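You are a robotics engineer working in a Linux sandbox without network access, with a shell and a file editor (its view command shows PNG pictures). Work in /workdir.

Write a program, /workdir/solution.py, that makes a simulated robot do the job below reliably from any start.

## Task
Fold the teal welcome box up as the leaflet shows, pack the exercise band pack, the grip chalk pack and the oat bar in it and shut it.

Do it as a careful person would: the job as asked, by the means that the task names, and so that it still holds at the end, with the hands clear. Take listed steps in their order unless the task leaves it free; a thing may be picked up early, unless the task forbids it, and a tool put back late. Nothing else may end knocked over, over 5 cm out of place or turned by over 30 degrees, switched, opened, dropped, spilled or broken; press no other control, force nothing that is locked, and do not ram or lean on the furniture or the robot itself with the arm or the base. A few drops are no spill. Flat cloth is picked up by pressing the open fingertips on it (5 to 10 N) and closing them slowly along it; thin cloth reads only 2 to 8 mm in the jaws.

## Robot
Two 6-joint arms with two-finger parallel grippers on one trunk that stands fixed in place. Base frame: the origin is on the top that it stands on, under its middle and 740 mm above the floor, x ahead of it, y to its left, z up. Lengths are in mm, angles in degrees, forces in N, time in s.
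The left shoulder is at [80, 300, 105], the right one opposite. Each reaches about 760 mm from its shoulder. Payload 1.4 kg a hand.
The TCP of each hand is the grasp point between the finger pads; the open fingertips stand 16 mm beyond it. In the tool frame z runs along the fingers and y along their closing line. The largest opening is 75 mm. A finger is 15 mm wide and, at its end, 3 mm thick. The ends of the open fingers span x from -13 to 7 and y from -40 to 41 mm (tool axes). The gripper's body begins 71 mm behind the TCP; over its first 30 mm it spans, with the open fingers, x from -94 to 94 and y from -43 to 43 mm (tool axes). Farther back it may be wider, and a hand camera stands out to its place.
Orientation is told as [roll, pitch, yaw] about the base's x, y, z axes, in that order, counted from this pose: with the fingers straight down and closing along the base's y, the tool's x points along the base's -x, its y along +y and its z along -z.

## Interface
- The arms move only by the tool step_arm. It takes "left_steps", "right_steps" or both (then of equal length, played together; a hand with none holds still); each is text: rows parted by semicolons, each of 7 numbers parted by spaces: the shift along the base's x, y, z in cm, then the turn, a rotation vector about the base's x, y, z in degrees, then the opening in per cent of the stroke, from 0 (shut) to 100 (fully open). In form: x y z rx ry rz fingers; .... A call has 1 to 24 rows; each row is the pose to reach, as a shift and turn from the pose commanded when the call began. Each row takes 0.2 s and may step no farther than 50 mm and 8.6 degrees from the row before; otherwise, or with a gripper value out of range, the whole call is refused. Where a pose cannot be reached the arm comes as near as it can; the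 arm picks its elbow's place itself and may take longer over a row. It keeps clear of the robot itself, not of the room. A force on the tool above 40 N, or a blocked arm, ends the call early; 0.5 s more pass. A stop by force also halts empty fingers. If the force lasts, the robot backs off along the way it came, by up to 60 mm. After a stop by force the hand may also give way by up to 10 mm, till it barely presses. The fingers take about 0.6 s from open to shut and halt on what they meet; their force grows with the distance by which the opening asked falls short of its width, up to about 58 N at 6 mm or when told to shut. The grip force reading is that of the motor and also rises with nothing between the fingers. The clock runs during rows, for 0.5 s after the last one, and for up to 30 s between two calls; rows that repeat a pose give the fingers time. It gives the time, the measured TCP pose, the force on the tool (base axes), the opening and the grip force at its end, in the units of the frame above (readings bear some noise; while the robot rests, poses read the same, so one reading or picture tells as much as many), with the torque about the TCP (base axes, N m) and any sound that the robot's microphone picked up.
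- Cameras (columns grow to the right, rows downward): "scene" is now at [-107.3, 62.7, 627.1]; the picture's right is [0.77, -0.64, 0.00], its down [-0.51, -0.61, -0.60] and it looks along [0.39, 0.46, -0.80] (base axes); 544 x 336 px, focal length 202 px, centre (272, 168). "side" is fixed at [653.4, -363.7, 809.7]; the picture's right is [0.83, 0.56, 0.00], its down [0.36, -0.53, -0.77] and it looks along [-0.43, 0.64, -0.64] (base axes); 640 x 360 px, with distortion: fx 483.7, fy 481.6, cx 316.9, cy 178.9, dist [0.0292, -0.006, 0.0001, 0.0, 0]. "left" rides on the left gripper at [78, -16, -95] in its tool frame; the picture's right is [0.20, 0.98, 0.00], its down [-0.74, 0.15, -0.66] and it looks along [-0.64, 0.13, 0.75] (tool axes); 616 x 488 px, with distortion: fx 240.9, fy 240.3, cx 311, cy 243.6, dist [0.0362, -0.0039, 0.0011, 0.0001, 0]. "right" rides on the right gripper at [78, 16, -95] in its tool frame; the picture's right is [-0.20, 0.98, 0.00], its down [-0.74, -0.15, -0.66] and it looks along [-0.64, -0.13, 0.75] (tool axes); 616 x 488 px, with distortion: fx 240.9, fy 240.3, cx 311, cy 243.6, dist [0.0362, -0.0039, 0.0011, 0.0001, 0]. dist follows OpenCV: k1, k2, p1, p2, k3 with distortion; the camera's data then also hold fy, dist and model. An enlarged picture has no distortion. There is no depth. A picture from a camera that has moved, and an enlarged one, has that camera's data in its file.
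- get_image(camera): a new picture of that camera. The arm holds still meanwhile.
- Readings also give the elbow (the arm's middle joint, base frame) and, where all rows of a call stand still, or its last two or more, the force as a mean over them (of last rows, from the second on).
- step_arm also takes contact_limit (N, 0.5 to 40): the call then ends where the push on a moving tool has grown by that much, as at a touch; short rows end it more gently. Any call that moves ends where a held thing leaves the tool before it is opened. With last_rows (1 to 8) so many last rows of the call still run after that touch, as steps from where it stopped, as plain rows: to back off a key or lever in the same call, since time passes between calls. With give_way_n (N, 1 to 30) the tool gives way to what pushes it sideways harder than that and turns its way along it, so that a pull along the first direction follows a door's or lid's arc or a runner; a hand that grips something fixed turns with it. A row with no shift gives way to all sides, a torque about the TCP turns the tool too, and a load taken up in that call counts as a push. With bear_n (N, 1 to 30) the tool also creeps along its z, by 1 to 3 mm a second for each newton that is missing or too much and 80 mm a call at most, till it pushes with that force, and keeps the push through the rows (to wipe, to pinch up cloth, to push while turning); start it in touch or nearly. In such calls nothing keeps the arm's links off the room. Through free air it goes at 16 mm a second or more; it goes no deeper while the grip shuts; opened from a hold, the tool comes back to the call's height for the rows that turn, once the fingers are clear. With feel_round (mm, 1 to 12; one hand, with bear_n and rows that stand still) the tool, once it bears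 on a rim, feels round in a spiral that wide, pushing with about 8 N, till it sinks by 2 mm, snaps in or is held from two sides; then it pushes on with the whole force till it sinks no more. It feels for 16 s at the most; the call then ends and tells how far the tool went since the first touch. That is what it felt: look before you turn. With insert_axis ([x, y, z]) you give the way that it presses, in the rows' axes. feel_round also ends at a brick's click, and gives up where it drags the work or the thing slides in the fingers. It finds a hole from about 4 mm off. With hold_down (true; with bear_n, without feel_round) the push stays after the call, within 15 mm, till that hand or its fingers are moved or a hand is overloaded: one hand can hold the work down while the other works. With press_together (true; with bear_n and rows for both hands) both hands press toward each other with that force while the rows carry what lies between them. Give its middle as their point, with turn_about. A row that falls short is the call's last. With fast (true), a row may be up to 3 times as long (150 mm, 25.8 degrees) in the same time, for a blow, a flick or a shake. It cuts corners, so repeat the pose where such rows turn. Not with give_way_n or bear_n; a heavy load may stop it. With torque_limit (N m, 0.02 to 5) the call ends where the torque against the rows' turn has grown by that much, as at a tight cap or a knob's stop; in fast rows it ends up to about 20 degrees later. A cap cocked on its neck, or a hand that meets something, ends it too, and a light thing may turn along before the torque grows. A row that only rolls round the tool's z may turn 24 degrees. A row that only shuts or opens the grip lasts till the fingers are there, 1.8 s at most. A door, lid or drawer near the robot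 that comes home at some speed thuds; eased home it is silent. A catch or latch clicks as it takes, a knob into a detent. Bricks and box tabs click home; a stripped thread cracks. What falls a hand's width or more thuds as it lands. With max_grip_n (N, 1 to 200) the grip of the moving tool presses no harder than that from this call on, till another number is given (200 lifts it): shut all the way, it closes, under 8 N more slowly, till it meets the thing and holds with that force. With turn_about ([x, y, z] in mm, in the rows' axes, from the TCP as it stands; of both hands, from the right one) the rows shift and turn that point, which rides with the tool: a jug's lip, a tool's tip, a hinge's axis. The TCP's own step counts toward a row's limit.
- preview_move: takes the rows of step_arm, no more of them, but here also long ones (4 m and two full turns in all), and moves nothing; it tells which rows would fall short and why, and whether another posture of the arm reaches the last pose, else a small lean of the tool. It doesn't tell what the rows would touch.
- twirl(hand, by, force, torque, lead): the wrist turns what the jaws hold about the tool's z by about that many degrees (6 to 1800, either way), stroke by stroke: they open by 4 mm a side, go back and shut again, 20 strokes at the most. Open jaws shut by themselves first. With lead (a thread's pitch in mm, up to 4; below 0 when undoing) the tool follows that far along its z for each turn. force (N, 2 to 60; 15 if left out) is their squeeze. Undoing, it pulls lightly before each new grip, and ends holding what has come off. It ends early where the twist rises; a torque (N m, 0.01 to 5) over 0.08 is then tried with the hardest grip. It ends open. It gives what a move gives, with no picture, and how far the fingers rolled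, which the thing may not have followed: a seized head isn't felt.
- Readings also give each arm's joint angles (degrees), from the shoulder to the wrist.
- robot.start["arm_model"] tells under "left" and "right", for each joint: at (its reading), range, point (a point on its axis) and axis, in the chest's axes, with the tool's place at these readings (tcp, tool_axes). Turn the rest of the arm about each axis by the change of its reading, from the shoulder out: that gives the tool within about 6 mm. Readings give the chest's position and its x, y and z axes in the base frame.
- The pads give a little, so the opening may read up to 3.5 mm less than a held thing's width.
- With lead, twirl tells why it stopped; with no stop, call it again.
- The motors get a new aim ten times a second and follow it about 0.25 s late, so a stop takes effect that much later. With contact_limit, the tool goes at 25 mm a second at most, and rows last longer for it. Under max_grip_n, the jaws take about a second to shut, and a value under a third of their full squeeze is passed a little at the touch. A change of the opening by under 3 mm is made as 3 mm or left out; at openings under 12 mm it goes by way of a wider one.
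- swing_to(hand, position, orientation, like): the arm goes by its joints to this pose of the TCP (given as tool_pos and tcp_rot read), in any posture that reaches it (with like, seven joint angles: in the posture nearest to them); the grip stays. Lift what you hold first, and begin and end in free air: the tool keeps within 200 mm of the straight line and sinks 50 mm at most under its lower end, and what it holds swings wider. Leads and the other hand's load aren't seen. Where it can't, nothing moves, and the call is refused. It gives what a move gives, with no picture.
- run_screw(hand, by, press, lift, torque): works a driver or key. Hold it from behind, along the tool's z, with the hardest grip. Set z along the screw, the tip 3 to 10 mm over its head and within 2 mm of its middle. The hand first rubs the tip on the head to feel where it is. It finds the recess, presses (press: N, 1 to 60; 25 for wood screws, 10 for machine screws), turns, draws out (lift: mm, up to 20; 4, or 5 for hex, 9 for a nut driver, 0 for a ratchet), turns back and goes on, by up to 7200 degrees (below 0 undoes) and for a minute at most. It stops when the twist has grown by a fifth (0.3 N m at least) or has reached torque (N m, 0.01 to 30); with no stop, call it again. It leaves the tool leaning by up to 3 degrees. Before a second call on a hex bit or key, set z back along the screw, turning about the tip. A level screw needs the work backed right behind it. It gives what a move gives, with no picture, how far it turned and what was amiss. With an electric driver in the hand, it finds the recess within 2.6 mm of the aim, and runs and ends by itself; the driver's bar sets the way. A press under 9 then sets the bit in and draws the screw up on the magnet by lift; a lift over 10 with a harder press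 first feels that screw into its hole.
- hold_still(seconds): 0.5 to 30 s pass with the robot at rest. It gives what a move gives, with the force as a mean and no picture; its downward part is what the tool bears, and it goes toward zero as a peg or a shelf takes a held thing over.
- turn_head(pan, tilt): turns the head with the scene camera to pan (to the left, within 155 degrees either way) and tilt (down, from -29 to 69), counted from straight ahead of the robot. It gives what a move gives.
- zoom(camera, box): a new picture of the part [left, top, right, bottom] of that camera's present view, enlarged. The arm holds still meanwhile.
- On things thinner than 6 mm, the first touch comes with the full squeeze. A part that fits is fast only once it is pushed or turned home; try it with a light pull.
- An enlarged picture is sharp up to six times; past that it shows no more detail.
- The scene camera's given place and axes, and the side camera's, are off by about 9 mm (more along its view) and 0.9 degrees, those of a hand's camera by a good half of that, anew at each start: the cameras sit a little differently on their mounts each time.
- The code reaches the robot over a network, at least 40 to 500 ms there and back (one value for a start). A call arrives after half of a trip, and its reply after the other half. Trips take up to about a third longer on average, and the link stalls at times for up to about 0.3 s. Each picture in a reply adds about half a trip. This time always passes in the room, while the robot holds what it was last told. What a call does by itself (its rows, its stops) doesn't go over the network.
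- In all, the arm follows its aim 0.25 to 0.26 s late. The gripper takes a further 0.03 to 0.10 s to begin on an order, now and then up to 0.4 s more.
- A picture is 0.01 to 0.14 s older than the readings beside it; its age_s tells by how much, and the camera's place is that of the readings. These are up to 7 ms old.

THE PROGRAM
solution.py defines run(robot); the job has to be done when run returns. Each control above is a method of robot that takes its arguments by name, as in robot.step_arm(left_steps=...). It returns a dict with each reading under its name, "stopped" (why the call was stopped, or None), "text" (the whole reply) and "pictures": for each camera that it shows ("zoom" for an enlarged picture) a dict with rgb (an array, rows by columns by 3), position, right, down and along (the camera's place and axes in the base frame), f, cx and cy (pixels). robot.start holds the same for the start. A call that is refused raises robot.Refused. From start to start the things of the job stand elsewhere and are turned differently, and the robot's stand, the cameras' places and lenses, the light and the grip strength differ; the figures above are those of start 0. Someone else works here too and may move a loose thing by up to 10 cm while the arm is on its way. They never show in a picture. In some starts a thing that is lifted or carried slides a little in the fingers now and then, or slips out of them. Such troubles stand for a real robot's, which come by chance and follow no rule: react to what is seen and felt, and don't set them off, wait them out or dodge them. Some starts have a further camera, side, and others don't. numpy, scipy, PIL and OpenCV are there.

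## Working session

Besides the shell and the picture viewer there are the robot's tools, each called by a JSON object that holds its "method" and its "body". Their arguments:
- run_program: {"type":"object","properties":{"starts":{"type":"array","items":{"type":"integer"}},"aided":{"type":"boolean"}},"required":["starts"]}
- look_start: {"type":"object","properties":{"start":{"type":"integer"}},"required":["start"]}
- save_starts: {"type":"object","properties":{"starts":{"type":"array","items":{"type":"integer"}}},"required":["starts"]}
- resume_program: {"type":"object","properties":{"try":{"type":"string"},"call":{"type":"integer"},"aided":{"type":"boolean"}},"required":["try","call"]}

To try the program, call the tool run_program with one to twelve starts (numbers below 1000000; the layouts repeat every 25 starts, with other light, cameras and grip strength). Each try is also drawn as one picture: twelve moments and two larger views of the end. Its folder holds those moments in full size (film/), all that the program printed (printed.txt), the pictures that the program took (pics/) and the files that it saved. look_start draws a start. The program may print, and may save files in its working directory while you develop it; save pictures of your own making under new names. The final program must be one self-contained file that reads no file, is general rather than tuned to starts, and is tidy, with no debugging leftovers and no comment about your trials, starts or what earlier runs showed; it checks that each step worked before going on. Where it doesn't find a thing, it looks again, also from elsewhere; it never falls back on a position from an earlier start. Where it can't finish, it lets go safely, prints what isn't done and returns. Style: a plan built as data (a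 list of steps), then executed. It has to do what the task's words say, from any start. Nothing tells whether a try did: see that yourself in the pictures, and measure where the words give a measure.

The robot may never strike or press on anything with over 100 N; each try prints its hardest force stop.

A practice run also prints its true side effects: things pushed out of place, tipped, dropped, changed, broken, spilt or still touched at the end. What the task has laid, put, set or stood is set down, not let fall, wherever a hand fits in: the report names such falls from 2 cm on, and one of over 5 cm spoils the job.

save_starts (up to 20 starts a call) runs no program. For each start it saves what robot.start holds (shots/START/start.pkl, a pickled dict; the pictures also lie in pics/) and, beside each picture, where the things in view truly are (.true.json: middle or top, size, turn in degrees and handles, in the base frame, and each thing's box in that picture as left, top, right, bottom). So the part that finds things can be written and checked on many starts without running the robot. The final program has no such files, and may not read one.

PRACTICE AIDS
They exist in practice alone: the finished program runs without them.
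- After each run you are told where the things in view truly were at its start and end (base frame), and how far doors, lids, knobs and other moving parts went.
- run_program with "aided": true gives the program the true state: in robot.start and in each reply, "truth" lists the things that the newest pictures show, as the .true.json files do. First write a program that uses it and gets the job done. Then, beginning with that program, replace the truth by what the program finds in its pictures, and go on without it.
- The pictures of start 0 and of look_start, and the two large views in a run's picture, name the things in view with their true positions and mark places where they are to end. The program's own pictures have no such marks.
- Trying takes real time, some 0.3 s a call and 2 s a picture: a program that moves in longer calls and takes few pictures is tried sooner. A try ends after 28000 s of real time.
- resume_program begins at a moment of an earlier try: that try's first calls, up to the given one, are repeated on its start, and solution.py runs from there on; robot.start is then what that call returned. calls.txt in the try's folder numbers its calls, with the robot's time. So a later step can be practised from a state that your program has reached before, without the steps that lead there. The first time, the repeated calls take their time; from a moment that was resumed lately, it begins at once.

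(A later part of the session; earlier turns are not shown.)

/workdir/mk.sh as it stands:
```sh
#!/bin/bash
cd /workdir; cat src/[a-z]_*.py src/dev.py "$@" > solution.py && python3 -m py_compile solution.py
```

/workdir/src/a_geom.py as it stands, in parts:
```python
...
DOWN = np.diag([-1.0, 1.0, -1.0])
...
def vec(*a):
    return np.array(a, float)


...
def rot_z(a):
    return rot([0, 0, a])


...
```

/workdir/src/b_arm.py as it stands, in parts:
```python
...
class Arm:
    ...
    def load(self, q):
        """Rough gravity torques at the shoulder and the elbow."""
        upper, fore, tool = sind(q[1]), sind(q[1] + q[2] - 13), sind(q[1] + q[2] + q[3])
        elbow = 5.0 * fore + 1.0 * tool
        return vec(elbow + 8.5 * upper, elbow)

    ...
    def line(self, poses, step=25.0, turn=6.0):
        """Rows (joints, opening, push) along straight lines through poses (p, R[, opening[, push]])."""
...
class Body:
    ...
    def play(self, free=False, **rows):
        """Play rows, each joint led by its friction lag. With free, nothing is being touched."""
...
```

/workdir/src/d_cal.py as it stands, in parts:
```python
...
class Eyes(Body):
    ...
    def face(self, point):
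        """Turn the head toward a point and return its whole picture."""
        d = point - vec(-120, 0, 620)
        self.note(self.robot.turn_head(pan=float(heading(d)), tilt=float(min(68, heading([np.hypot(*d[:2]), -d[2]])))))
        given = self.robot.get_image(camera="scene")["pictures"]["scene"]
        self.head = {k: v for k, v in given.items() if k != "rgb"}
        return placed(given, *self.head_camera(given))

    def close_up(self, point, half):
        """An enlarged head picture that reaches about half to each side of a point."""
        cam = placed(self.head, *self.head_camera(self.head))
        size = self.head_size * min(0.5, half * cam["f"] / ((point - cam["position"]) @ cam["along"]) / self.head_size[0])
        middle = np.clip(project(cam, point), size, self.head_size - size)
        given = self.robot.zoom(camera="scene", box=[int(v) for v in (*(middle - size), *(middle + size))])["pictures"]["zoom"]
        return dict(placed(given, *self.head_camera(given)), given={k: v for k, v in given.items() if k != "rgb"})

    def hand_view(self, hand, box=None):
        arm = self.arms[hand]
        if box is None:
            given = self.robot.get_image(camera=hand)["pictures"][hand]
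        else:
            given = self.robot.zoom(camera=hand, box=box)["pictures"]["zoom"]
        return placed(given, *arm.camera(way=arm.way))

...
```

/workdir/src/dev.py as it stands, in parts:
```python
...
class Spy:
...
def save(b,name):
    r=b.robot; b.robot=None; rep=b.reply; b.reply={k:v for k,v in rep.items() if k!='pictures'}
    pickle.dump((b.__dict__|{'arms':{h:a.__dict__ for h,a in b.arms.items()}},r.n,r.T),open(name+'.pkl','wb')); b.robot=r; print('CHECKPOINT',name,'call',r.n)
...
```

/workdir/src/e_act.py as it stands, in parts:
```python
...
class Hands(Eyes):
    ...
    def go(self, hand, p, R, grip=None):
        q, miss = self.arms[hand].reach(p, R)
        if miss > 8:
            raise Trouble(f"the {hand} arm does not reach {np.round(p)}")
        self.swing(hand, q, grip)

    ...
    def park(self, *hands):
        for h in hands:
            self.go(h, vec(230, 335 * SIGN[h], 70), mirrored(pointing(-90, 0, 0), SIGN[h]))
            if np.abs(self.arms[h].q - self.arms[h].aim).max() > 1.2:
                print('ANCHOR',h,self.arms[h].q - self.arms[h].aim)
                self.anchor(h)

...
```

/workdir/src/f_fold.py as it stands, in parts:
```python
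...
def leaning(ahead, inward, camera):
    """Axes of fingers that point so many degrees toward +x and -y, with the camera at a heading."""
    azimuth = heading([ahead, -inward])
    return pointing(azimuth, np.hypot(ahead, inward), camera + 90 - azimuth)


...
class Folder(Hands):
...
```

```bash
cd /workdir; cat exp/e15.py; echo ------; cat exp/e16.py; echo ------; cat exp/e17.py; echo ------; cat exp/e19.py; echo ------; cat exp/e20.py; echo ------; cat tools/off.py; echo -----; cat tools/plan.py; echo ----; cat tools/mont.py; ls runs/051_start0 runs/051_start0/pics | tail -50; cat shots/0/*scene*.true.json | head -150
```

```text
def run(robot):
    b=Folder(Spy(robot)); L=b.arms['left']; A=b.arms['right']
    b.play(free=True,left=L.line([(vec(240,420,110),rot_z(30)@DOWN)]),right=A.line([(vec(250,-330,85),rot_z(60)@DOWN)]))
    b.lay_out()
    for h in HANDS:
        b.play(**{h:b.arms[h].line([(*b.arms[h].tip(),100)]*3)}); print(b.see_tips(h))
    for h in HANDS:
        b.survey(h,7); b.park(h)
    b.lay_out()
    print(b.box,b.head_err,L.err,A.err,len(b.views),sep='\n'); f=b.adjust(); print(f.cost,len(f.fun))
    save(b,'cal')
------
def run(robot):
    b=restore(Folder,robot,'/workdir/runs/039_start0/cal.pkl'); L=b.arms['left']; A=b.arms['right']
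    b.pin('right',5,10,180,45,180,20); look(b,'pin',['right'])
    b.lift_front(); look(b,'rest',['right'])
    b.bend_wall('front','left')
    k,n=b.wall_way('front',135); p=b.felt('left')
    b.move('left',(p,*k[1:5],vec(4,0,-6)))
    b.unpin('right')
    b.move('left',(p,*k[1:5],vec(4,0,-11))); look(b,'hold',['left'])
    b.lift_lid(); look(b,'rest',['left'])
    b.bend_wall('back','right'); b.dwell(25); look(b,'held',HANDS)
    b.let_up('back','right'); b.let_up('front','left'); b.park(*HANDS)
    b.observe({'front':8,'back':8,'lid':8,'tuck':5}); save(b,'walls')
------
def run(robot):
    b=restore(Folder,robot,'/workdir/runs/041_start0/s2.pkl')
    for h in HANDS:
        b.side=-SIGN[h]; b.pin(other(h),0,30,-90,28,-90,18); b.side=SIGN[h]
        for w in ('back','front'):
            b.fold_ear(w,h); b.observe({'front':4,'back':4,'%s %s ear'%(h,w):15})
        b.park(h); b.unpin(other(h)); b.park(other(h)); b.observe({'front':4,'back':4,h+' front ear':8,h+' back ear':8}); save(b,'ears'+h)
------
def run(robot):
    b=restore(Folder,robot,'/workdir/runs/042_start0/earsright.pkl')
    h='left'; o='right'
    b.hold_front(o); b.set_front(o,0,6); look(b,'hold',[o]); b.observe({'front':3,'back':3})
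    b.raise_side(h); b.roll_half(h); b.release(o); b.folds.update({'front':83,'left wall':80,'left top':66,'left inner':22,'right back ear':95})
    b.observe({'front':3,'back':3,'right front ear':4,'right back ear':4,'left wall':4,'left top':8,'left inner':8}); save(b,'half')
    b.hold_back(o); save(b,'pressed')
    b.roll_home(h)
    P,A=b.roll_way(180)[:2]
    b.move(h,*[(P,A,0)]*3); look(b,'shut',[h])
    b.release(h,45,70); look(b,'open',[h])
    b.park(h); b.release(o,50,70); b.park(o); look(b,'end',half=150); save(b,'side1')
------
def run(robot):
    b=restore(Folder,robot,'/workdir/runs/050_start0/side1.pkl')
    h='right'; o='left'
    b.hold_front(o); b.set_front(o,0,6); b.observe({'front':3,'back':3})
    b.raise_side(h); b.roll_half(h); save(b,'half'); b.roll_home(h); b.release(o,44,70); b.park(o); b.press_side(h); b.park(h)
    look(b,'end',half=150)
    b.observe({'front':3,'back':3,'lid':3}); save(b,'side2')
------
import pickle,sys,glob
src=''.join(open(f).read() for f in sorted(glob.glob('/workdir/src/[a-z]_*.py'))+['/workdir/src/dev.py'])
exec(src)
class Fake: pass
def fake(n=0):
    r=Fake(); r.start=pickle.load(open(f'/workdir/shots/{n}/start.pkl','rb')); b=Hands(r); b.box=vec(236,0,0); return b
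def F(**k):
    d={}
    for n,v in k.items():
        n=n.replace('_',' ')
        if n in PANELS: d[n]=v
        else: d['left '+n]=d['right '+n]=v
    return d
def saved(path,cls=None):
    r=Fake(); r.start={}; r.Refused=Exception; return restore(cls or Hands,r,'/workdir/runs/'+path)
import json
from PIL import Image
def loadpic(b,png):
    c=json.load(open(png[:-4]+'.json')); c={k:(np.array(v) if isinstance(v,list) else v) for k,v in c.items()}; c['rgb']=np.array(Image.open(png).convert('RGB'))
    return placed(c,*b.head_camera(c))
def overlay(cam,box,folds,balls=np.zeros((0,4)),s=2):
    im=cv2.resize(cam['rgb'],None,fx=s,fy=s,interpolation=cv2.INTER_CUBIC); v=in_box(cam,box)
    for u in project(v,rim_points(folds,seen_rims(v,folds,balls))[0]): cv2.circle(im,tuple(np.round(u*s-.5).astype(int)),1,(255,0,0),-1)
    return im
def tipfor(name,folds,point,lean):
    R,t=panel_pose(name,folds); n=R@EZ; A=pointing(*lean)
    return R@vec(*point,0)+t-n*(6.5*abs(n@A[:,0])+3*abs(n@A[:,1]))
def rooms(b,hand,q,grip,folds,skip=18):
    p,R=b.arms[hand].tip(q); H=hand_points(hand,grip*.75); H=H[H[:,2]<-skip]; W=H@R.T+p
    on=np.where(W[:,0]<EDGE+3,W[:,2],np.hypot(W[:,0]-EDGE,np.maximum(W[:,2],0))).min()
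    P=(W-[*b.box[:2],0])@rot_z(b.box[2]); best=(1e9,'',0)
    for name in PANELS:
        R,t=panel_pose(name,folds); Q=(P-t)@R; u,v=np.clip(Q[:,:2]*2+600.5,0,1199).astype(int).T
        d=np.hypot(OUTSIDE[name][v,u]+np.maximum(np.abs(Q[:,:2]).max(1)-300,0),Q[:,2]-1.5)-1.5; i=d.argmin()
        if d[i]<best[0]: best=(d[i],name,H[i])
    own,limbs=b.arms[hand].spheres(q); d=card_room((np.vstack([own[-2:],limbs[-4:]])[:,:3]-[*b.box[:2],0])@rot_z(b.box[2]),folds)-36
    if d<best[0]: best=(d,'ARM',(0,0,0))
    return best,on
def span(b,hand,key,foldlist,cont=False,skip=18):
    p,R,g,_=b.keyed(*key); a=b.arms[hand]; q,m=a.solve(p,R) if cont else a.reach(p,R); a.aim=q
    rs=[rooms(b,hand,q,g or 0,f,skip) for f in foldlist]
    print(hand[0],np.round(key[0]).astype(int),'q',np.round(q).astype(int),'MISS%.0f'%m if m>1 else '','clr%.0f'%b.clearance(hand,q),'T%.0f'%rs[0][1],
      ' '.join('%.0f%s'%(r[0][0],'(%s@%d,%d,%d)'%(''.join(w[:2] for w in r[0][1].split()),*r[0][2]) if r[0][0]<8 else '') for r in rs))
-----
exec(open('/workdir/tools/off.py').read())
import heapq
def ik(tip,R):
    """vectorised left-arm IK; tip (n,3) base, R (n,3,3)"""
    W=tip+R@vec(-43.9,0,-182.3); d=W[:,:2]-[60,300]; h=np.arctan2(d[:,1],d[:,0]); rad=np.hypot(*d.T)-20
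    f=np.stack([np.cos(h),np.sin(h),0*h],1); n=np.stack([-np.sin(h),np.cos(h),0*h],1); z=R[:,:,2]
    pu=np.arctan2((z*f).sum(1),z[:,2])%(2*np.pi); q5=90+np.degrees(np.arcsin((z*n).sum(1)))
    a,c=rad-74*np.sin(pu),W[:,2]-105-74*np.cos(pu); D=np.hypot(a,c); L1,L2=264,252.2
    with np.errstate(invalid='ignore'):
        q2=np.degrees(np.arctan2(a,c)-np.arccos((L1**2+D**2-L2**2)/(2*L1*D))); el=180-np.degrees(np.arccos((L1**2+L2**2-D**2)/(2*L1*L2)))
    q3=el+13.8; q4=np.degrees(pu)-q2-q3
    ax5=f*np.cos(pu)[:,None]-np.outer(np.sin(pu),EZ); q6=np.degrees(np.arctan2(-(ax5*R[:,:,1]).sum(1),(ax5*R[:,:,0]).sum(1)))
    return np.stack([-np.degrees(h),q2,q3,q4,q5,q6],1),W
LO,HI=vec(-140,-40,10,-82,10,-110),vec(165,110,160,82,170,110)
def grid(step=10,tmax=66,hstep=15):
    out=[]
    for lx in np.arange(-70,71,step):
        for ly in np.arange(-70,71,step):
            t=np.hypot(lx,ly)
            if t<=tmax:
                az=heading([lx,ly]) if t else 0
                out+=[(az,t,(c-az+90+180)%360-180) for c in range(0,360,hstep)]
    return np.array(out)
G=grid(); GR=np.array([pointing(*g) for g in G]); GQ=Rotation.from_matrix(GR).as_quat()
def pd(name,pose,P):
    R,t=pose; Q=(P-t)@R; uv=np.clip(Q[...,:2]*2+600.5,0,1199).astype(int)
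    o=OUTSIDE[name][uv[...,1],uv[...,0]]+np.maximum(np.abs(Q[...,:2]).max(-1)-300,0)
    return o,Q[...,2]
def scores(box,name,folds,point,gap=0,inner=False,balls=None,finger=0,alt=(),near=35,cap=20):
    """for every orientation: tip and clearance. name None: point is the 3D tip itself. finger +-1: that open finger is at the point"""
    H=hand_points('left',gap); B=rot_z(box[2]); H=H-[0,finger*gap/2,0]
    H=H[(H[:,2]>-80)|(np.arange(len(H))%2==0)]
    if name:
        R,t=panel_pose(name,folds); n=R@EZ*(-1 if inner else 1); c=R@vec(*point,3 if inner else 0)+t
        tips=np.repeat(c[None],len(G),0)
    else: tips=np.repeat(np.array(point,float)[None],len(G),0)
    mid=lambda tips:tips-GR[:,:,1]*finger*gap/2
    q,W=ik(mid(tips)@B.T+[*box[:2],0],B@GR); ok=((q>LO)&(q<HI)).all(1)
    idx=np.nonzero(ok)[0]; S=np.full(len(G),-99.); why=['']*len(G)
    P=np.einsum('nij,kj->nki',GR[idx],H).astype(np.float32)
    close=np.linalg.norm(H,axis=1)<near
    if name:
        o,z=pd(name,(R,t),P[:,close]+c); z=(3-z) if inner else z
        sh=np.where(o<1.5,z,-99).max(1); tips[idx]-=sh[:,None]*n
    P=P+tips[idx][:,None]
    best=np.full(len(idx),float(cap)); who=np.full(len(idx),'',object)
    def upd(d,w):
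        m=d<best; best[m]=d[m]; who[m]=w
    if name: upd(cap+2-sh*1.0,'shift')
    far=H[:,2]<-17
    for f in (folds,*alt):
      for k in PANELS:
        pose=panel_pose(k,f)
        sel=(np.linalg.norm(H,axis=1)>near+12) if k==name else far if (not name) else np.ones(len(H),bool)
        o,z=pd(k,pose,P[:,sel]); d=np.hypot(o,z-1.5)-1.5
        if not name: d=d*np.maximum(1,50/np.maximum(-H[sel,2],1))
        upd(d.min(1)+(6 if k==name else 0),k)
    upd(P[:,H[:,2]<-50,2].min(1),'table')
    Pb=P[:,::5]@B.T+[*box[:2],0]
    ob=np.vstack([POST_BALLS[:8]]+([balls] if balls is not None else []))
    for bl in ob: upd(np.minimum(np.linalg.norm(Pb-bl[:3],axis=2).min(1),np.linalg.norm(W[idx]-bl[:3],axis=1)-45)-bl[3],'robot')
    S[idx]=best
    for i,w in zip(idx,who): why[i]=w
    return S,tips,q,why
def route(rows,maxturn=26,lam=0.12):
    val=None; back=[]
    for S,*_ in rows:
        gain=np.where(S>-50,S-np.maximum(0,10-S)*3,-1e4)
        if val is None: val=gain; continue
        a=np.nonzero(val>-5e3)[0]; D=np.degrees(2*np.arccos(np.clip(np.abs(GQ@GQ[a].T),0,1)))
        T=val[a][None]-lam*D-0.004*D*D-1e4*(D>maxturn); j=T.argmax(1); back.append(a[j]); val=T.max(1)+gain
    path=[val.argmax()]
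    for bk in back[::-1]: path.append(bk[path[-1]])
    return path[::-1]
def report(labels,rows,path):
    for l,(S,tips,q,why),i in zip(labels,rows,path):
        print(l,'tip',np.round(tips[i]).astype(int),'az/tilt/roll',np.round(G[i]).astype(int),'cam',int(round(G[i][0]-90+G[i][2]))%360,'S%.0f'%S[i],why[i],'q',np.round(np.nan_to_num(q[i])).astype(int))
def mirrored_balls(b,key):
    """balls of the right arm at a key (box axes)"""
    a=b.arms['right']; q,m=a.reach(*b.keyed(*key)[:2]); return np.vstack(a.spheres(q))
----
import sys,glob
from PIL import Image, ImageDraw
# mont.py run pattern cols width [first last]
run=sys.argv[1]; pat=sys.argv[2] if len(sys.argv)>2 else '*'; cols=int(sys.argv[3]) if len(sys.argv)>3 else 3; W=int(sys.argv[4]) if len(sys.argv)>4 else 544
if run=='last': run=sorted(glob.glob('runs/*'))[-1]
elif not run.startswith('runs'): run=sorted(glob.glob('runs/'+run+'*'))[-1]
fs=[]
for p in pat.split(','): fs+=glob.glob(f'{run}/{p}') if '.' in p else glob.glob(f'{run}/pics/*{p}*.png')
fs=sorted(f for f in set(fs) if '/000_' not in f)
if len(sys.argv)>5: fs=eval('fs['+sys.argv[5]+']')
ims=[Image.open(f).convert('RGB') for f in fs]; ims=[i.resize((W,int(i.height*W/i.width)),Image.LANCZOS) for i in ims]
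rows=[ims[i:i+cols] for i in range(0,len(ims),cols)]
im=Image.new('RGB',(W*min(cols,len(ims)),sum(max(i.height for i in r) for r in rows))); y=0;k=0
for r in rows:
    for j,i in enumerate(r):
        ImageDraw.Draw(i).text((3,3),fs[k].split('/')[-1][:-4],fill=(255,255,0)); k+=1
        im.paste(i,(j*W,y))
    y+=max(i.height for i in r)
im.save('tmp/m.png'); print(run,len(fs),im.size)
film.png
half.pkl
pics
printed.txt
side2.pkl
solution.py

runs/051_start0/pics:
376_zoom.json
376_zoom.png
381_zoom.json
381_zoom.png
387_zoom.json
387_zoom.png
389_zoom.json
389_zoom.png
392_zoom.json
392_zoom.png
394_zoom.json
394_zoom.png
396_zoom.json
396_zoom.png
398_zoom.json
398_zoom.png
400_zoom.json
400_zoom.png
402_zoom.json
402_zoom.png
404_zoom.json
404_zoom.png
406_zoom.json
406_zoom.png
408_zoom.json
408_zoom.png
410_zoom.json
410_zoom.png
412_zoom.json
412_zoom.png
416_zoom.json
416_zoom.png
418_zoom.json
418_zoom.png
420_zoom.json
420_zoom.png
433_zoom.json
433_zoom.png
436_zoom.json
436_zoom.png
437_zoom.json
437_zoom.pngcat: 'shots/0/*scene*.true.json': No such file or directory
```

```bash
cd /workdir; ls shots/0 shots/0/*; python3 -c "
import json,glob
for f in glob.glob('shots/0/pics/*.true.json')[:1]:
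    d=json.load(open(f))
    print(type(d)); 
    for t in (d if isinstance(d,list) else d.get('things',d)): print(json.dumps(t)[:400])
"; tail -12 runs/051_start0/calls.txt | cut -c1-200; tail -8 runs/051_start0/printed.txt
```

```text
shots/0/start.pkl

shots/0:
pics
start.pkl

shots/0/pics:
000_left.json
000_left.png
000_left.true.json
000_right.json
000_right.png
000_right.true.json
000_scene.json
000_scene.png
000_scene.true.json
000_side.json
000_side.png
000_side.true.json
<class 'dict'>
{"name": "teal welcome box", "centre": [217.0, 220.0, 2.0], "size": [176.0, 108.0, 3.0], "yaw": 87.0, "tilt": 0, "foot_top_z": [0.0, 3.0], "box": [254, 216, 341, 286]}
{"name": "exercise band pack", "centre": [54.0, 572.0, 17.0], "size": [95.0, 42.0, 17.0], "yaw": 91.0, "tilt": 0, "foot_top_z": [8.0, 25.0], "box": [309, 131, 340, 156]}
{"name": "teal welcome box inside", "top": [213.0, 220.0, 3.0], "size": [132.0, 81.0], "yaw": 87.0}
{"name": "grip chalk pack", "centre": [143.0, 567.0, 17.0], "size": [55.0, 40.0, 17.0], "yaw": 87.0, "tilt": 0, "foot_top_z": [8.0, 25.0], "box": [339, 146, 363, 165]}
{"name": "oat bar", "centre": [228.0, 563.0, 16.0], "size": [100.0, 32.0, 16.0], "yaw": 84.0, "tilt": 0, "foot_top_z": [8.0, 24.0], "box": [362, 154, 393, 176]}
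{"name": "teal welcome box right front ear", "centre": [304.0, 323.0, 2.0], "handles": [[302.0, 342.0, 2.0]], "moves": "turns", "axis": [1.0, -0.06, 0.0], "pivot": [305.0, 299.0, 2.0], "now": -0.0, "shut_open": [90.0, 0.0], "box": [341, 226, 367, 248]}
{"name": "teal welcome box front wall", "centre": [299.0, 215.0, 2.0], "moves": "turns", "axis": [-0.06, -1.0, 0.0], "pivot": [270.0, 217.0, 2.0], "now": 0.0, "shut_open": [90.0, 0.0], "box": [292, 237, 361, 299]}
{"name": "teal welcome box right outer wall", "centre": [223.0, 337.0, 2.0], "moves": "turns", "axis": [1.0, -0.06, 0.0], "pivot": [222.0, 308.0, 2.0], "now": -0.0, "shut_open": [90.0, 0.0], "box": [304, 203, 355, 236]}
{"name": "teal welcome box right wall top", "centre": [225.0, 369.0, 2.0], "moves": "turns", "axis": [1.0, -0.06, 0.0], "pivot": [225.0, 366.0, 2.0], "now": 0.0, "shut_open": [90.0, 0.0], "box": [320, 202, 355, 221]}
{"name": "teal welcome box right inner wall", "centre": [227.0, 401.0, 2.0], "handles": [[229.0, 422.0, 2.0]], "moves": "turns", "axis": [1.0, -0.06, 0.0], "pivot": [226.0, 373.0, 2.0], "now": 0.0, "shut_open": [90.0, 0.0], "box": [322, 191, 368, 220]}
{"name": "teal welcome box left front ear", "centre": [292.0, 106.0, 2.0], "handles": [[287.0, 88.0, 2.0]], "moves": "turns", "axis": [-1.0, 0.06, 0.0], "pivot": [295.0, 130.0, 2.0], "now": -0.0, "shut_open": [90.0, 0.0], "box": [279, 285, 314, 311]}
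{"name": "teal welcome box right back ear", "centre": [141.0, 333.0, 2.0], "handles": [[146.0, 351.0, 2.0]], "moves": "turns", "axis": [1.0, -0.06, 0.0], "pivot": [138.0, 309.0, 2.0], "now": 0.0, "shut_open": [90.0, 0.0], "box": [286, 198, 314, 216]}
{"name": "teal welcome box left outer wall", "centre": [210.0, 102.0, 2.0], "moves": "turns", "axis": [-1.0, 0.06, 0.0], "pivot": [211.0, 132.0, 2.0], "now": -0.0, "shut_open": [90.0, 0.0], "box": [233, 260, 292, 305]}
{"name": "teal welcome box back wall", "centre": [133.0, 225.0, 2.0], "moves": "turns", "axis": [0.06, 1.0, 0.0], "pivot": [163.0, 223.0, 2.0], "now": -0.0, "shut_open": [90.0, 0.0], "box": [235, 207, 303, 260]}
{"name": "teal welcome box left wall top", "centre": [208.0, 70.0, 2.0], "moves": "turns", "axis": [-1.0, 0.06, 0.0], "pivot": [208.0, 74.0, 2.0], "now": 0.0, "shut_open": [90.0, 0.0], "box": [233, 278, 272, 306]}
{"name": "teal welcome box left inner wall", "centre": [206.0, 38.0, 2.0], "handles": [[204.0, 18.0, 2.0]], "moves": "turns", "axis": [-1.0, 0.06, 0.0], "pivot": [207.0, 67.0, 2.0], "now": 0.0, "shut_open": [90.0, 0.0], "box": [214, 280, 269, 324]}
374 573.4 s step_arm
375 574.2 s swing_to
376 578.5 s step_arm
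377 579.5 s step_arm
378 580.5 s step_arm
379 581.3 s step_arm
380 582.1 s step_arm
381 582.3 s zoom
382 583.5 s step_arm
383 589.2 s step_arm
384 589.3 s zoom
385 589.4 s zoom
roll 180 #367 r[-7.3 85.  10.7] F[-0.2  0.3  1.2] g9.6 box 280,-3,3 y-1 t1 bw=88 fw=89 lbe?=89 lfe=90 liw=92 low=90 lwt=88 rbe=90 rfe=90 riw=109 row=90 rwt=71
squeeze 0 #369 r[-9.6 86.5 10.3] F[-0.6  3.3 -2.3] g8.3 box 279,-3,2 y-2 t0 bw=88 fw=89 lbe?=89 lfe=90 liw=92 low=90 lwt=88 rbe=90 rfe=90 riw=107 row=90 rwt=74
ANCHOR left [ 0.   1.3 -0.7  1.   0.7 -0. ]
  SOUND 378 heard: click, click
press #381 r[-4.4 81.6 58. ] F[ 0.7 -0.8 16.2] g0.0 box 279,-3,2 y-2 t0 bw=89 fw=89 lbe?=89 lfe?=90 liw?=92 low?=90 lwt=88 rbe=90 rfe=90 riw=92 row=90 rwt=88
end #384 box 279,-4,2 y-2 t0 bw?=89 fw?=89 lbe?=89 lfe=90 liw?=92 low=90 lwt=88 rbe=90 rfe=90 riw=92 row=90 rwt=87
  seen #385 [276.2  -6.1  -2.7] f=88(0.4,85/89) b=91(0.5,0/0) l=-1(0.7,2/4) | box 279,-4,2 y-2 t0 bw?=89 fw?=89 lbe?=89 lfe=90 liw?=92 low=90 lwt=88 rbe=90 rfe=90 riw=92 row=90 rwt=87
CHECKPOINT side2 call 385
```

View /workdir/runs/051_start0/pics/437_zoom.png

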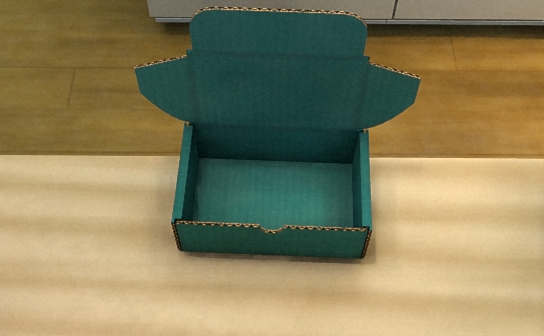

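View /workdir/start0/pics/000_scene.png

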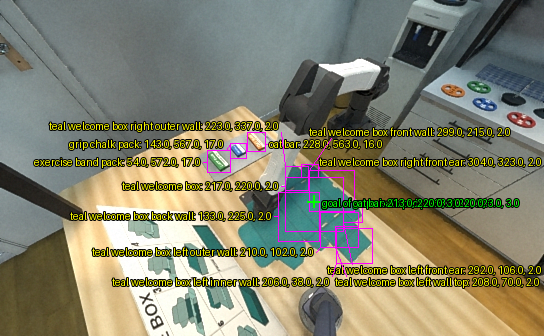

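```bash
cd /workdir; cat > exp/e21.py <<'E'
def run(robot):
    b=Folder(Spy(robot)); L=b.arms['left']
    b.play(free=True,left=L.line([(vec(240,335,110),rot_z(30)@DOWN)]))
    b.park('left')
    b.face(vec(130,540,10)); b.close_up(vec(130,540,10),260)
    for x in (60,190):
        b.go('left',vec(x,540,85),leaning(0,0,-90),100); b.hand_view('left')
E
./mk.sh exp/e21.py
```

```text
(no output)
```

{"method": "run_program", "body": {"starts": [0,1,7,10]}}

```text
start 0: the program ran to its end; ended at 11 s after 9 calls; force stops 0; side effects: none; picture: runs/052_start0/film.png
truly, at the start (base frame, mm): teal welcome box middle [217.0, 220.0, 2.0], turned 87.0 degrees; exercise band pack middle [54.0, 572.0, 17.0], turned 91.0 degrees; teal welcome box inside top [213.0, 220.0, 3.0], turned 87.0 degrees; grip chalk pack middle [143.0, 567.0, 17.0], turned 87.0 degrees; oat bar middle [228.0, 563.0, 16.0], turned 84.0 degrees; teal welcome box right front ear middle [304.0, 323.0, 2.0], turned to -0.0 degrees (shut 90.0, open 0.0); teal welcome box front wall middle [299.0, 215.0, 2.0], turned to 0.0 degrees (shut 90.0, open 0.0); teal welcome box right outer wall middle [223.0, 337.0, 2.0], turned to -0.0 degrees (shut 90.0, open 0.0); teal welcome box right wall top middle [225.0, 369.0, 2.0], turned to 0.0 degrees (shut 90.0, open 0.0); teal welcome box right inner wall middle [227.0, 401.0, 2.0], turned to 0.0 degrees (shut 90.0, open 0.0); teal welcome box left front ear middle [292.0, 106.0, 2.0], turned to -0.0 degrees (shut 90.0, open 0.0); teal welcome box right back ear middle [141.0, 333.0, 2.0], turned to 0.0 degrees (shut 90.0, open 0.0); teal welcome box left outer wall middle [210.0, 102.0, 2.0], turned to -0.0 degrees (shut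 90.0, open 0.0); teal welcome box back wall middle [133.0, 225.0, 2.0], turned to -0.0 degrees (shut 90.0, open 0.0); teal welcome box left wall top middle [208.0, 70.0, 2.0], turned to 0.0 degrees (shut 90.0, open 0.0); teal welcome box left inner wall middle [206.0, 38.0, 2.0], turned to 0.0 degrees (shut 90.0, open 0.0)
truly, at the end (base frame, mm): teal welcome box middle [217.0, 220.0, 2.0], turned 87.0 degrees; exercise band pack middle [54.0, 572.0, 17.0], turned 91.0 degrees; teal welcome box inside top [213.0, 220.0, 3.0], turned 87.0 degrees; grip chalk pack middle [143.0, 567.0, 17.0], turned 87.0 degrees; oat bar middle [228.0, 563.0, 16.0], turned 84.0 degrees; welcome box board middle [148.0, 567.0, 4.0], turned 87.0 degrees; teal welcome box right inner wall middle [227.0, 401.0, 2.0], turned to 0.0 degrees (shut 90.0, open 0.0); teal welcome box right wall top middle [225.0, 369.0, 2.0], turned to 0.0 degrees (shut 90.0, open 0.0); teal welcome box right outer wall middle [223.0, 337.0, 2.0], turned to -0.0 degrees (shut 90.0, open 0.0); teal welcome box right back ear middle [141.0, 333.0, 2.0], turned to 0.0 degrees (shut 90.0, open 0.0); teal welcome box right lid wing middle [58.0, 328.0, 2.0], turned to 0.0 degrees (shut 90.0, open 0.0); teal welcome box right front ear middle [304.0, 323.0, 2.0], turned to -0.0 degrees (shut 90.0, open 0.0); teal welcome box back wall middle [133.0, 225.0, 2.0], turned to -0.0 degrees (shut 90.0, open 0.0); teal welcome box lid middle [52.0, 230.0, 2.0], turned to -0.0 degrees (shut 90.0, open 0.0); teal welcome box front wall middle [299.0, 215.0, 2.0], turned to 0.0 degrees (shut 90.0, open 0.0); teal welcome box tuck flap middle [-25.0, 234.0, 2.0], turned to -0.0 degrees (shut 90.0, open 0.0)
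truly, parts that move: teal welcome box right front ear turns from 90 (shut) to 0 (open) degrees: -0 at the start, -0 to -0 on the way, -0 at the end; teal welcome box front wall turns from 90 (shut) to 0 (open) degrees: 0 at the start, 0 to 0 on the way, 0 at the end; teal welcome box right outer wall turns from 90 (shut) to 0 (open) degrees: -0 at the start, -0 to -0 on the way, -0 at the end; teal welcome box right wall top turns from 90 (shut) to 0 (open) degrees: 0 at the start, 0 to 0 on the way, 0 at the end; teal welcome box right inner wall turns from 90 (shut) to 0 (open) degrees: 0 at the start, 0 to 0 on the way, 0 at the end; teal welcome box left front ear turns from 90 (shut) to 0 (open) degrees: -0 at the start, -0 to -0 on the way, -0 at the end; teal welcome box right back ear turns from 90 (shut) to 0 (open) degrees: 0 at the start, 0 to 0 on the way, 0 at the end; teal welcome box left outer wall turns from 90 (shut) to 0 (open) degrees: -0 at the start, -0 to -0 on the way, -0 at the end

start 1: the program ran to its end; ended at 11 s after 9 calls; force stops 0; side effects: none; picture: runs/052_start1/film.png
truly, at the start (base frame, mm): teal welcome box middle [198.0, 163.0, 2.0], turned 104.0 degrees; exercise band pack middle [50.0, 468.0, 17.0], turned 94.0 degrees; teal welcome box inside top [194.0, 162.0, 3.0], turned 104.0 degrees; grip chalk pack middle [140.0, 469.0, 17.0], turned 91.0 degrees; oat bar middle [225.0, 469.0, 16.0], turned 87.0 degrees; teal welcome box right front ear middle [252.0, 288.0, 2.0], turned to -0.0 degrees (shut 90.0, open 0.0); teal welcome box front wall middle [279.0, 183.0, 2.0], turned to 0.0 degrees (shut 90.0, open 0.0); teal welcome box right outer wall middle [170.0, 277.0, 2.0], turned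 to -0.0 degrees (shut 90.0, open 0.0); teal welcome box left front ear middle [304.0, 77.0, 2.0], turned to -0.0 degrees (shut 90.0, open 0.0); teal welcome box right wall top middle [162.0, 308.0, 2.0], turned to 0.0 degrees (shut 90.0, open 0.0); teal welcome box right inner wall middle [155.0, 339.0, 2.0], turned to 0.0 degrees (shut 90.0, open 0.0); teal welcome box left outer wall middle [227.0, 49.0, 2.0], turned to -0.0 degrees (shut 90.0, open 0.0); welcome box board middle [145.0, 469.0, 4.0], turned 90.0 degrees; teal welcome box right back ear middle [93.0, 249.0, 2.0], turned to 0.0 degrees (shut 90.0, open 0.0); teal welcome box back wall middle [118.0, 143.0, 2.0], turned to -0.0 degrees (shut 90.0, open 0.0); teal welcome box left wall top middle [234.0, 17.0, 2.0], turned to 0.0 degrees (shut 90.0, open 0.0)
truly, at the end (base frame, mm): teal welcome box middle [198.0, 163.0, 2.0], turned 104.0 degrees; exercise band pack middle [50.0, 468.0, 17.0], turned 94.0 degrees; teal welcome box inside top [194.0, 162.0, 3.0], turned 104.0 degrees; grip chalk pack middle [140.0, 469.0, 17.0], turned 91.0 degrees; oat bar middle [225.0, 469.0, 16.0], turned 87.0 degrees; welcome box board middle [145.0, 469.0, 4.0], turned 90.0 degrees; teal welcome box right inner wall middle [155.0, 339.0, 2.0], turned to 0.0 degrees (shut 90.0, open 0.0); teal welcome box right wall top middle [162.0, 308.0, 2.0], turned to 0.0 degrees (shut 90.0, open 0.0); teal welcome box right front ear middle [252.0, 288.0, 2.0], turned to -0.0 degrees (shut 90.0, open 0.0); teal welcome box right outer wall middle [170.0, 277.0, 2.0], turned to -0.0 degrees (shut 90.0, open 0.0); teal welcome box right back ear middle [93.0, 249.0, 2.0], turned to 0.0 degrees (shut 90.0, open 0.0);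 teal welcome box left inner wall middle [242.0, -13.0, 2.0], turned to 0.0 degrees (shut 90.0, open 0.0); teal welcome box left wall top middle [234.0, 17.0, 2.0], turned to 0.0 degrees (shut 90.0, open 0.0); teal welcome box front wall middle [279.0, 183.0, 2.0], turned to 0.0 degrees (shut 90.0, open 0.0); teal welcome box right lid wing middle [15.0, 219.0, 2.0], turned to 0.0 degrees (shut 90.0, open 0.0); teal welcome box left front ear middle [304.0, 77.0, 2.0], turned to -0.0 degrees (shut 90.0, open 0.0)
truly, parts that move: teal welcome box right front ear turns from 90 (shut) to 0 (open) degrees: -0 at the start, -0 to -0 on the way, -0 at the end; teal welcome box front wall turns from 90 (shut) to 0 (open) degrees: 0 at the start, 0 to 0 on the way, 0 at the end; teal welcome box right outer wall turns from 90 (shut) to 0 (open) degrees: -0 at the start, -0 to -0 on the way, -0 at the end; teal welcome box left front ear turns from 90 (shut) to 0 (open) degrees: -0 at the start, -0 to -0 on the way, -0 at the end; teal welcome box right wall top turns from 90 (shut) to 0 (open) degrees: 0 at the start, 0 to 0 on the way, 0 at the end; teal welcome box right inner wall turns from 90 (shut) to 0 (open) degrees: 0 at the start, 0 to 0 on the way, 0 at the end; teal welcome box left outer wall turns from 90 (shut) to 0 (open) degrees: -0 at the start, -0 to -0 on the way, -0 at the end; teal welcome box right back ear turns from 90 (shut) to 0 (open) degrees: 0 at the start, 0 to 0 on the way, 0 at the end

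start 7: the program ran to its end; ended at 13 s after 9 calls; force stops 0; side effects: none; picture: runs/052_start7/film.png
truly, at the start (base frame, mm): teal welcome box middle [203.0, 163.0, 2.0], turned 90.0 degrees; exercise band pack middle [30.0, 480.0, 17.0], turned 93.0 degrees; teal welcome box inside top [199.0, 163.0, 3.0], turned 90.0 degrees; grip chalk pack middle [120.0, 479.0, 17.0], turned 89.0 degrees; oat bar middle [205.0, 478.0, 16.0], turned 86.0 degrees; teal welcome box right front ear middle [285.0, 271.0, 2.0], turned to -0.0 degrees (shut 90.0, open 0.0); teal welcome box front wall middle [286.0, 163.0, 2.0], turned to 0.0 degrees (shut 90.0, open 0.0); teal welcome box right outer wall middle [203.0, 280.0, 2.0], turned to -0.0 degrees (shut 90.0, open 0.0); teal welcome box right wall top middle [203.0, 313.0, 2.0], turned to 0.0 degrees (shut 90.0, open 0.0); teal welcome box right inner wall middle [204.0, 345.0, 2.0], turned to 0.0 degrees (shut 90.0, open 0.0); teal welcome box left front ear middle [285.0, 54.0, 2.0], turned to -0.0 degrees (shut 90.0, open 0.0); teal welcome box right back ear middle [122.0, 272.0, 2.0], turned to 0.0 degrees (shut 90.0, open 0.0); teal welcome box back wall middle [120.0, 163.0, 2.0], turned to -0.0 degrees (shut 90.0, open 0.0); teal welcome box left outer wall middle [203.0, 45.0, 2.0], turned to -0.0 degrees (shut 90.0, open 0.0); welcome box board middle [125.0, 479.0, 4.0], turned 89.0 degrees; teal welcome box left inner wall middle [203.0, -19.0, 2.0], turned to 0.0 degrees (shut 90.0, open 0.0)
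truly, at the end (base frame, mm): teal welcome box middle [203.0, 163.0, 2.0], turned 90.0 degrees; exercise band pack middle [30.0, 480.0, 17.0], turned 93.0 degrees; teal welcome box inside top [199.0, 163.0, 3.0], turned 90.0 degrees; grip chalk pack middle [120.0, 479.0, 17.0], turned 89.0 degrees; oat bar middle [205.0, 478.0, 16.0], turned 86.0 degrees; welcome box board middle [125.0, 479.0, 4.0], turned 89.0 degrees; teal welcome box right inner wall middle [204.0, 345.0, 2.0], turned to 0.0 degrees (shut 90.0, open 0.0); teal welcome box right wall top middle [203.0, 313.0, 2.0], turned to 0.0 degrees (shut 90.0, open 0.0); teal welcome box right outer wall middle [203.0, 280.0, 2.0], turned to -0.0 degrees (shut 90.0, open 0.0); teal welcome box right back ear middle [122.0, 272.0, 2.0], turned to 0.0 degrees (shut 90.0, open 0.0); teal welcome box right front ear middle [285.0, 271.0, 2.0], turned to -0.0 degrees (shut 90.0, open 0.0); teal welcome box right lid wing middle [38.0, 261.0, 2.0], turned to 0.0 degrees (shut 90.0, open 0.0); teal welcome box left inner wall middle [203.0, -19.0, 2.0], turned to 0.0 degrees (shut 90.0, open 0.0); teal welcome box left wall top middle [203.0, 13.0, 2.0], turned to 0.0 degrees (shut 90.0, open 0.0); teal welcome box left front ear middle [285.0, 54.0, 2.0], turned to -0.0 degrees (shut 90.0, open 0.0); teal welcome box back wall middle [120.0, 163.0, 2.0], turned to -0.0 degrees (shut 90.0, open 0.0)
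truly, parts that move: teal welcome box right front ear turns from 90 (shut) to 0 (open) degrees: -0 at the start, -0 to -0 on the way, -0 at the end; teal welcome box front wall turns from 90 (shut) to 0 (open) degrees: 0 at the start, 0 to 0 on the way, 0 at the end; teal welcome box right outer wall turns from 90 (shut) to 0 (open) degrees: -0 at the start, -0 to -0 on the way, -0 at the end; teal welcome box right wall top turns from 90 (shut) to 0 (open) degrees: 0 at the start, 0 to 0 on the way, 0 at the end; teal welcome box right inner wall turns from 90 (shut) to 0 (open) degrees: 0 at the start, 0 to 0 on the way, 0 at the end; teal welcome box left front ear turns from 90 (shut) to 0 (open) degrees: -0 at the start, -0 to -0 on the way, -0 at the end; teal welcome box right back ear turns from 90 (shut) to 0 (open) degrees: 0 at the start, 0 to 0 on the way, 0 at the end; teal welcome box back wall turns from 90 (shut) to 0 (open) degrees: -0 at the start, -0 to -0 on the way, -0 at the end

start 10: the program ran to its end; ended at 10 s after 9 calls; force stops 0; side effects: none; picture: runs/052_start10/film.png
truly, at the start (base frame, mm): teal welcome box middle [178.0, 208.0, 2.0], turned 90.0 degrees; exercise band pack middle [49.0, 518.0, 17.0], turned 102.0 degrees; teal welcome box inside top [174.0, 208.0, 3.0], turned 90.0 degrees; grip chalk pack middle [138.0, 531.0, 17.0], turned 99.0 degrees; oat bar middle [222.0, 543.0, 16.0], turned 95.0 degrees; teal welcome box right front ear middle [259.0, 317.0, 2.0], turned to -0.0 degrees (shut 90.0, open 0.0); teal welcome box front wall middle [261.0, 208.0, 2.0], turned to 0.0 degrees (shut 90.0, open 0.0); teal welcome box right outer wall middle [178.0, 325.0, 2.0], turned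 to -0.0 degrees (shut 90.0, open 0.0); teal welcome box right wall top middle [178.0, 358.0, 2.0], turned to 0.0 degrees (shut 90.0, open 0.0); teal welcome box left front ear middle [260.0, 100.0, 2.0], turned to -0.0 degrees (shut 90.0, open 0.0); teal welcome box right inner wall middle [178.0, 390.0, 2.0], turned to 0.0 degrees (shut 90.0, open 0.0); teal welcome box left outer wall middle [179.0, 90.0, 2.0], turned to -0.0 degrees (shut 90.0, open 0.0); teal welcome box right back ear middle [96.0, 316.0, 2.0], turned to 0.0 degrees (shut 90.0, open 0.0); teal welcome box back wall middle [95.0, 208.0, 2.0], turned to -0.0 degrees (shut 90.0, open 0.0); teal welcome box left wall top middle [179.0, 58.0, 2.0], turned to 0.0 degrees (shut 90.0, open 0.0); teal welcome box left inner wall middle [179.0, 26.0, 2.0], turned to 0.0 degrees (shut 90.0, open 0.0)
truly, at the end (base frame, mm): teal welcome box middle [178.0, 208.0, 2.0], turned 90.0 degrees; exercise band pack middle [49.0, 518.0, 17.0], turned 102.0 degrees; teal welcome box inside top [174.0, 208.0, 3.0], turned 90.0 degrees; grip chalk pack middle [138.0, 531.0, 17.0], turned 99.0 degrees; oat bar middle [222.0, 543.0, 16.0], turned 95.0 degrees; welcome box board middle [143.0, 532.0, 4.0], turned 98.0 degrees; teal welcome box right inner wall middle [178.0, 390.0, 2.0], turned to 0.0 degrees (shut 90.0, open 0.0); teal welcome box right wall top middle [178.0, 358.0, 2.0], turned to 0.0 degrees (shut 90.0, open 0.0); teal welcome box right outer wall middle [178.0, 325.0, 2.0], turned to -0.0 degrees (shut 90.0, open 0.0); teal welcome box right front ear middle [259.0, 317.0, 2.0], turned to -0.0 degrees (shut 90.0, open 0.0); teal welcome box right back ear middle [96.0, 316.0, 2.0], turned to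 0.0 degrees (shut 90.0, open 0.0); teal welcome box right lid wing middle [13.0, 306.0, 2.0], turned to 0.0 degrees (shut 90.0, open 0.0); teal welcome box front wall middle [261.0, 208.0, 2.0], turned to 0.0 degrees (shut 90.0, open 0.0); teal welcome box back wall middle [95.0, 208.0, 2.0], turned to -0.0 degrees (shut 90.0, open 0.0); teal welcome box lid middle [14.0, 207.0, 2.0], turned to -0.0 degrees (shut 90.0, open 0.0); teal welcome box left inner wall middle [179.0, 26.0, 2.0], turned to 0.0 degrees (shut 90.0, open 0.0)
truly, parts that move: teal welcome box right front ear turns from 90 (shut) to 0 (open) degrees: -0 at the start, -0 to -0 on the way, -0 at the end; teal welcome box front wall turns from 90 (shut) to 0 (open) degrees: 0 at the start, 0 to 0 on the way, 0 at the end; teal welcome box right outer wall turns from 90 (shut) to 0 (open) degrees: -0 at the start, -0 to -0 on the way, -0 at the end; teal welcome box right wall top turns from 90 (shut) to 0 (open) degrees: 0 at the start, 0 to 0 on the way, 0 at the end; teal welcome box left front ear turns from 90 (shut) to 0 (open) degrees: -0 at the start, -0 to -0 on the way, -0 at the end; teal welcome box right inner wall turns from 90 (shut) to 0 (open) degrees: 0 at the start, 0 to 0 on the way, 0 at the end; teal welcome box left outer wall turns from 90 (shut) to 0 (open) degrees: -0 at the start, -0 to -0 on the way, -0 at the end; teal welcome box right back ear turns from 90 (shut) to 0 (open) degrees: 0 at the start, 0 to 0 on the way, 0 at the end
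```

```bash
cd /workdir; python3 tools/mont.py runs/052_start0 '../../052_start*/pics/*zoom.png,../../052_start*/pics/*left.png' 3 500 2>&1; ls runs/052_start0/pics; python3 - <<'E'
from PIL import Image
import glob
fs=[f for s in (0,1,7,10) for f in sorted(glob.glob(f'/workdir/runs/052_start{s}/pics/*.png')) if '/000_' not in f and 'scene' not in f]
im=Image.new('RGB',(1500,4*396))
for i,f in enumerate(fs):
    a=Image.open(f).convert('RGB'); im.paste(a.resize((500,int(a.height*500/a.width))),((i%3)*500,(i//3)*396))
im.save('/workdir/tmp/m.png')
E
```

```text
Traceback (most recent call last):
AttributeError: '_idat' object has no attribute 'fileno'

During handling of the above exception, another exception occurred:

Traceback (most recent call last):
  File "/workdir/tools/mont.py", line 19, in <module>
    im.save('tmp/m.png'); print(run,len(fs),im.size)
    ~~~~~~~^^^^^^^^^^^^^
ValueError: cannot write empty image
000_left.json
000_left.png
000_right.json
000_right.png
000_scene.json
000_scene.png
000_side.json
000_side.png
005_scene.json
005_scene.png
006_zoom.json
006_zoom.png
008_left.json
008_left.png
011_left.json
011_left.png
```

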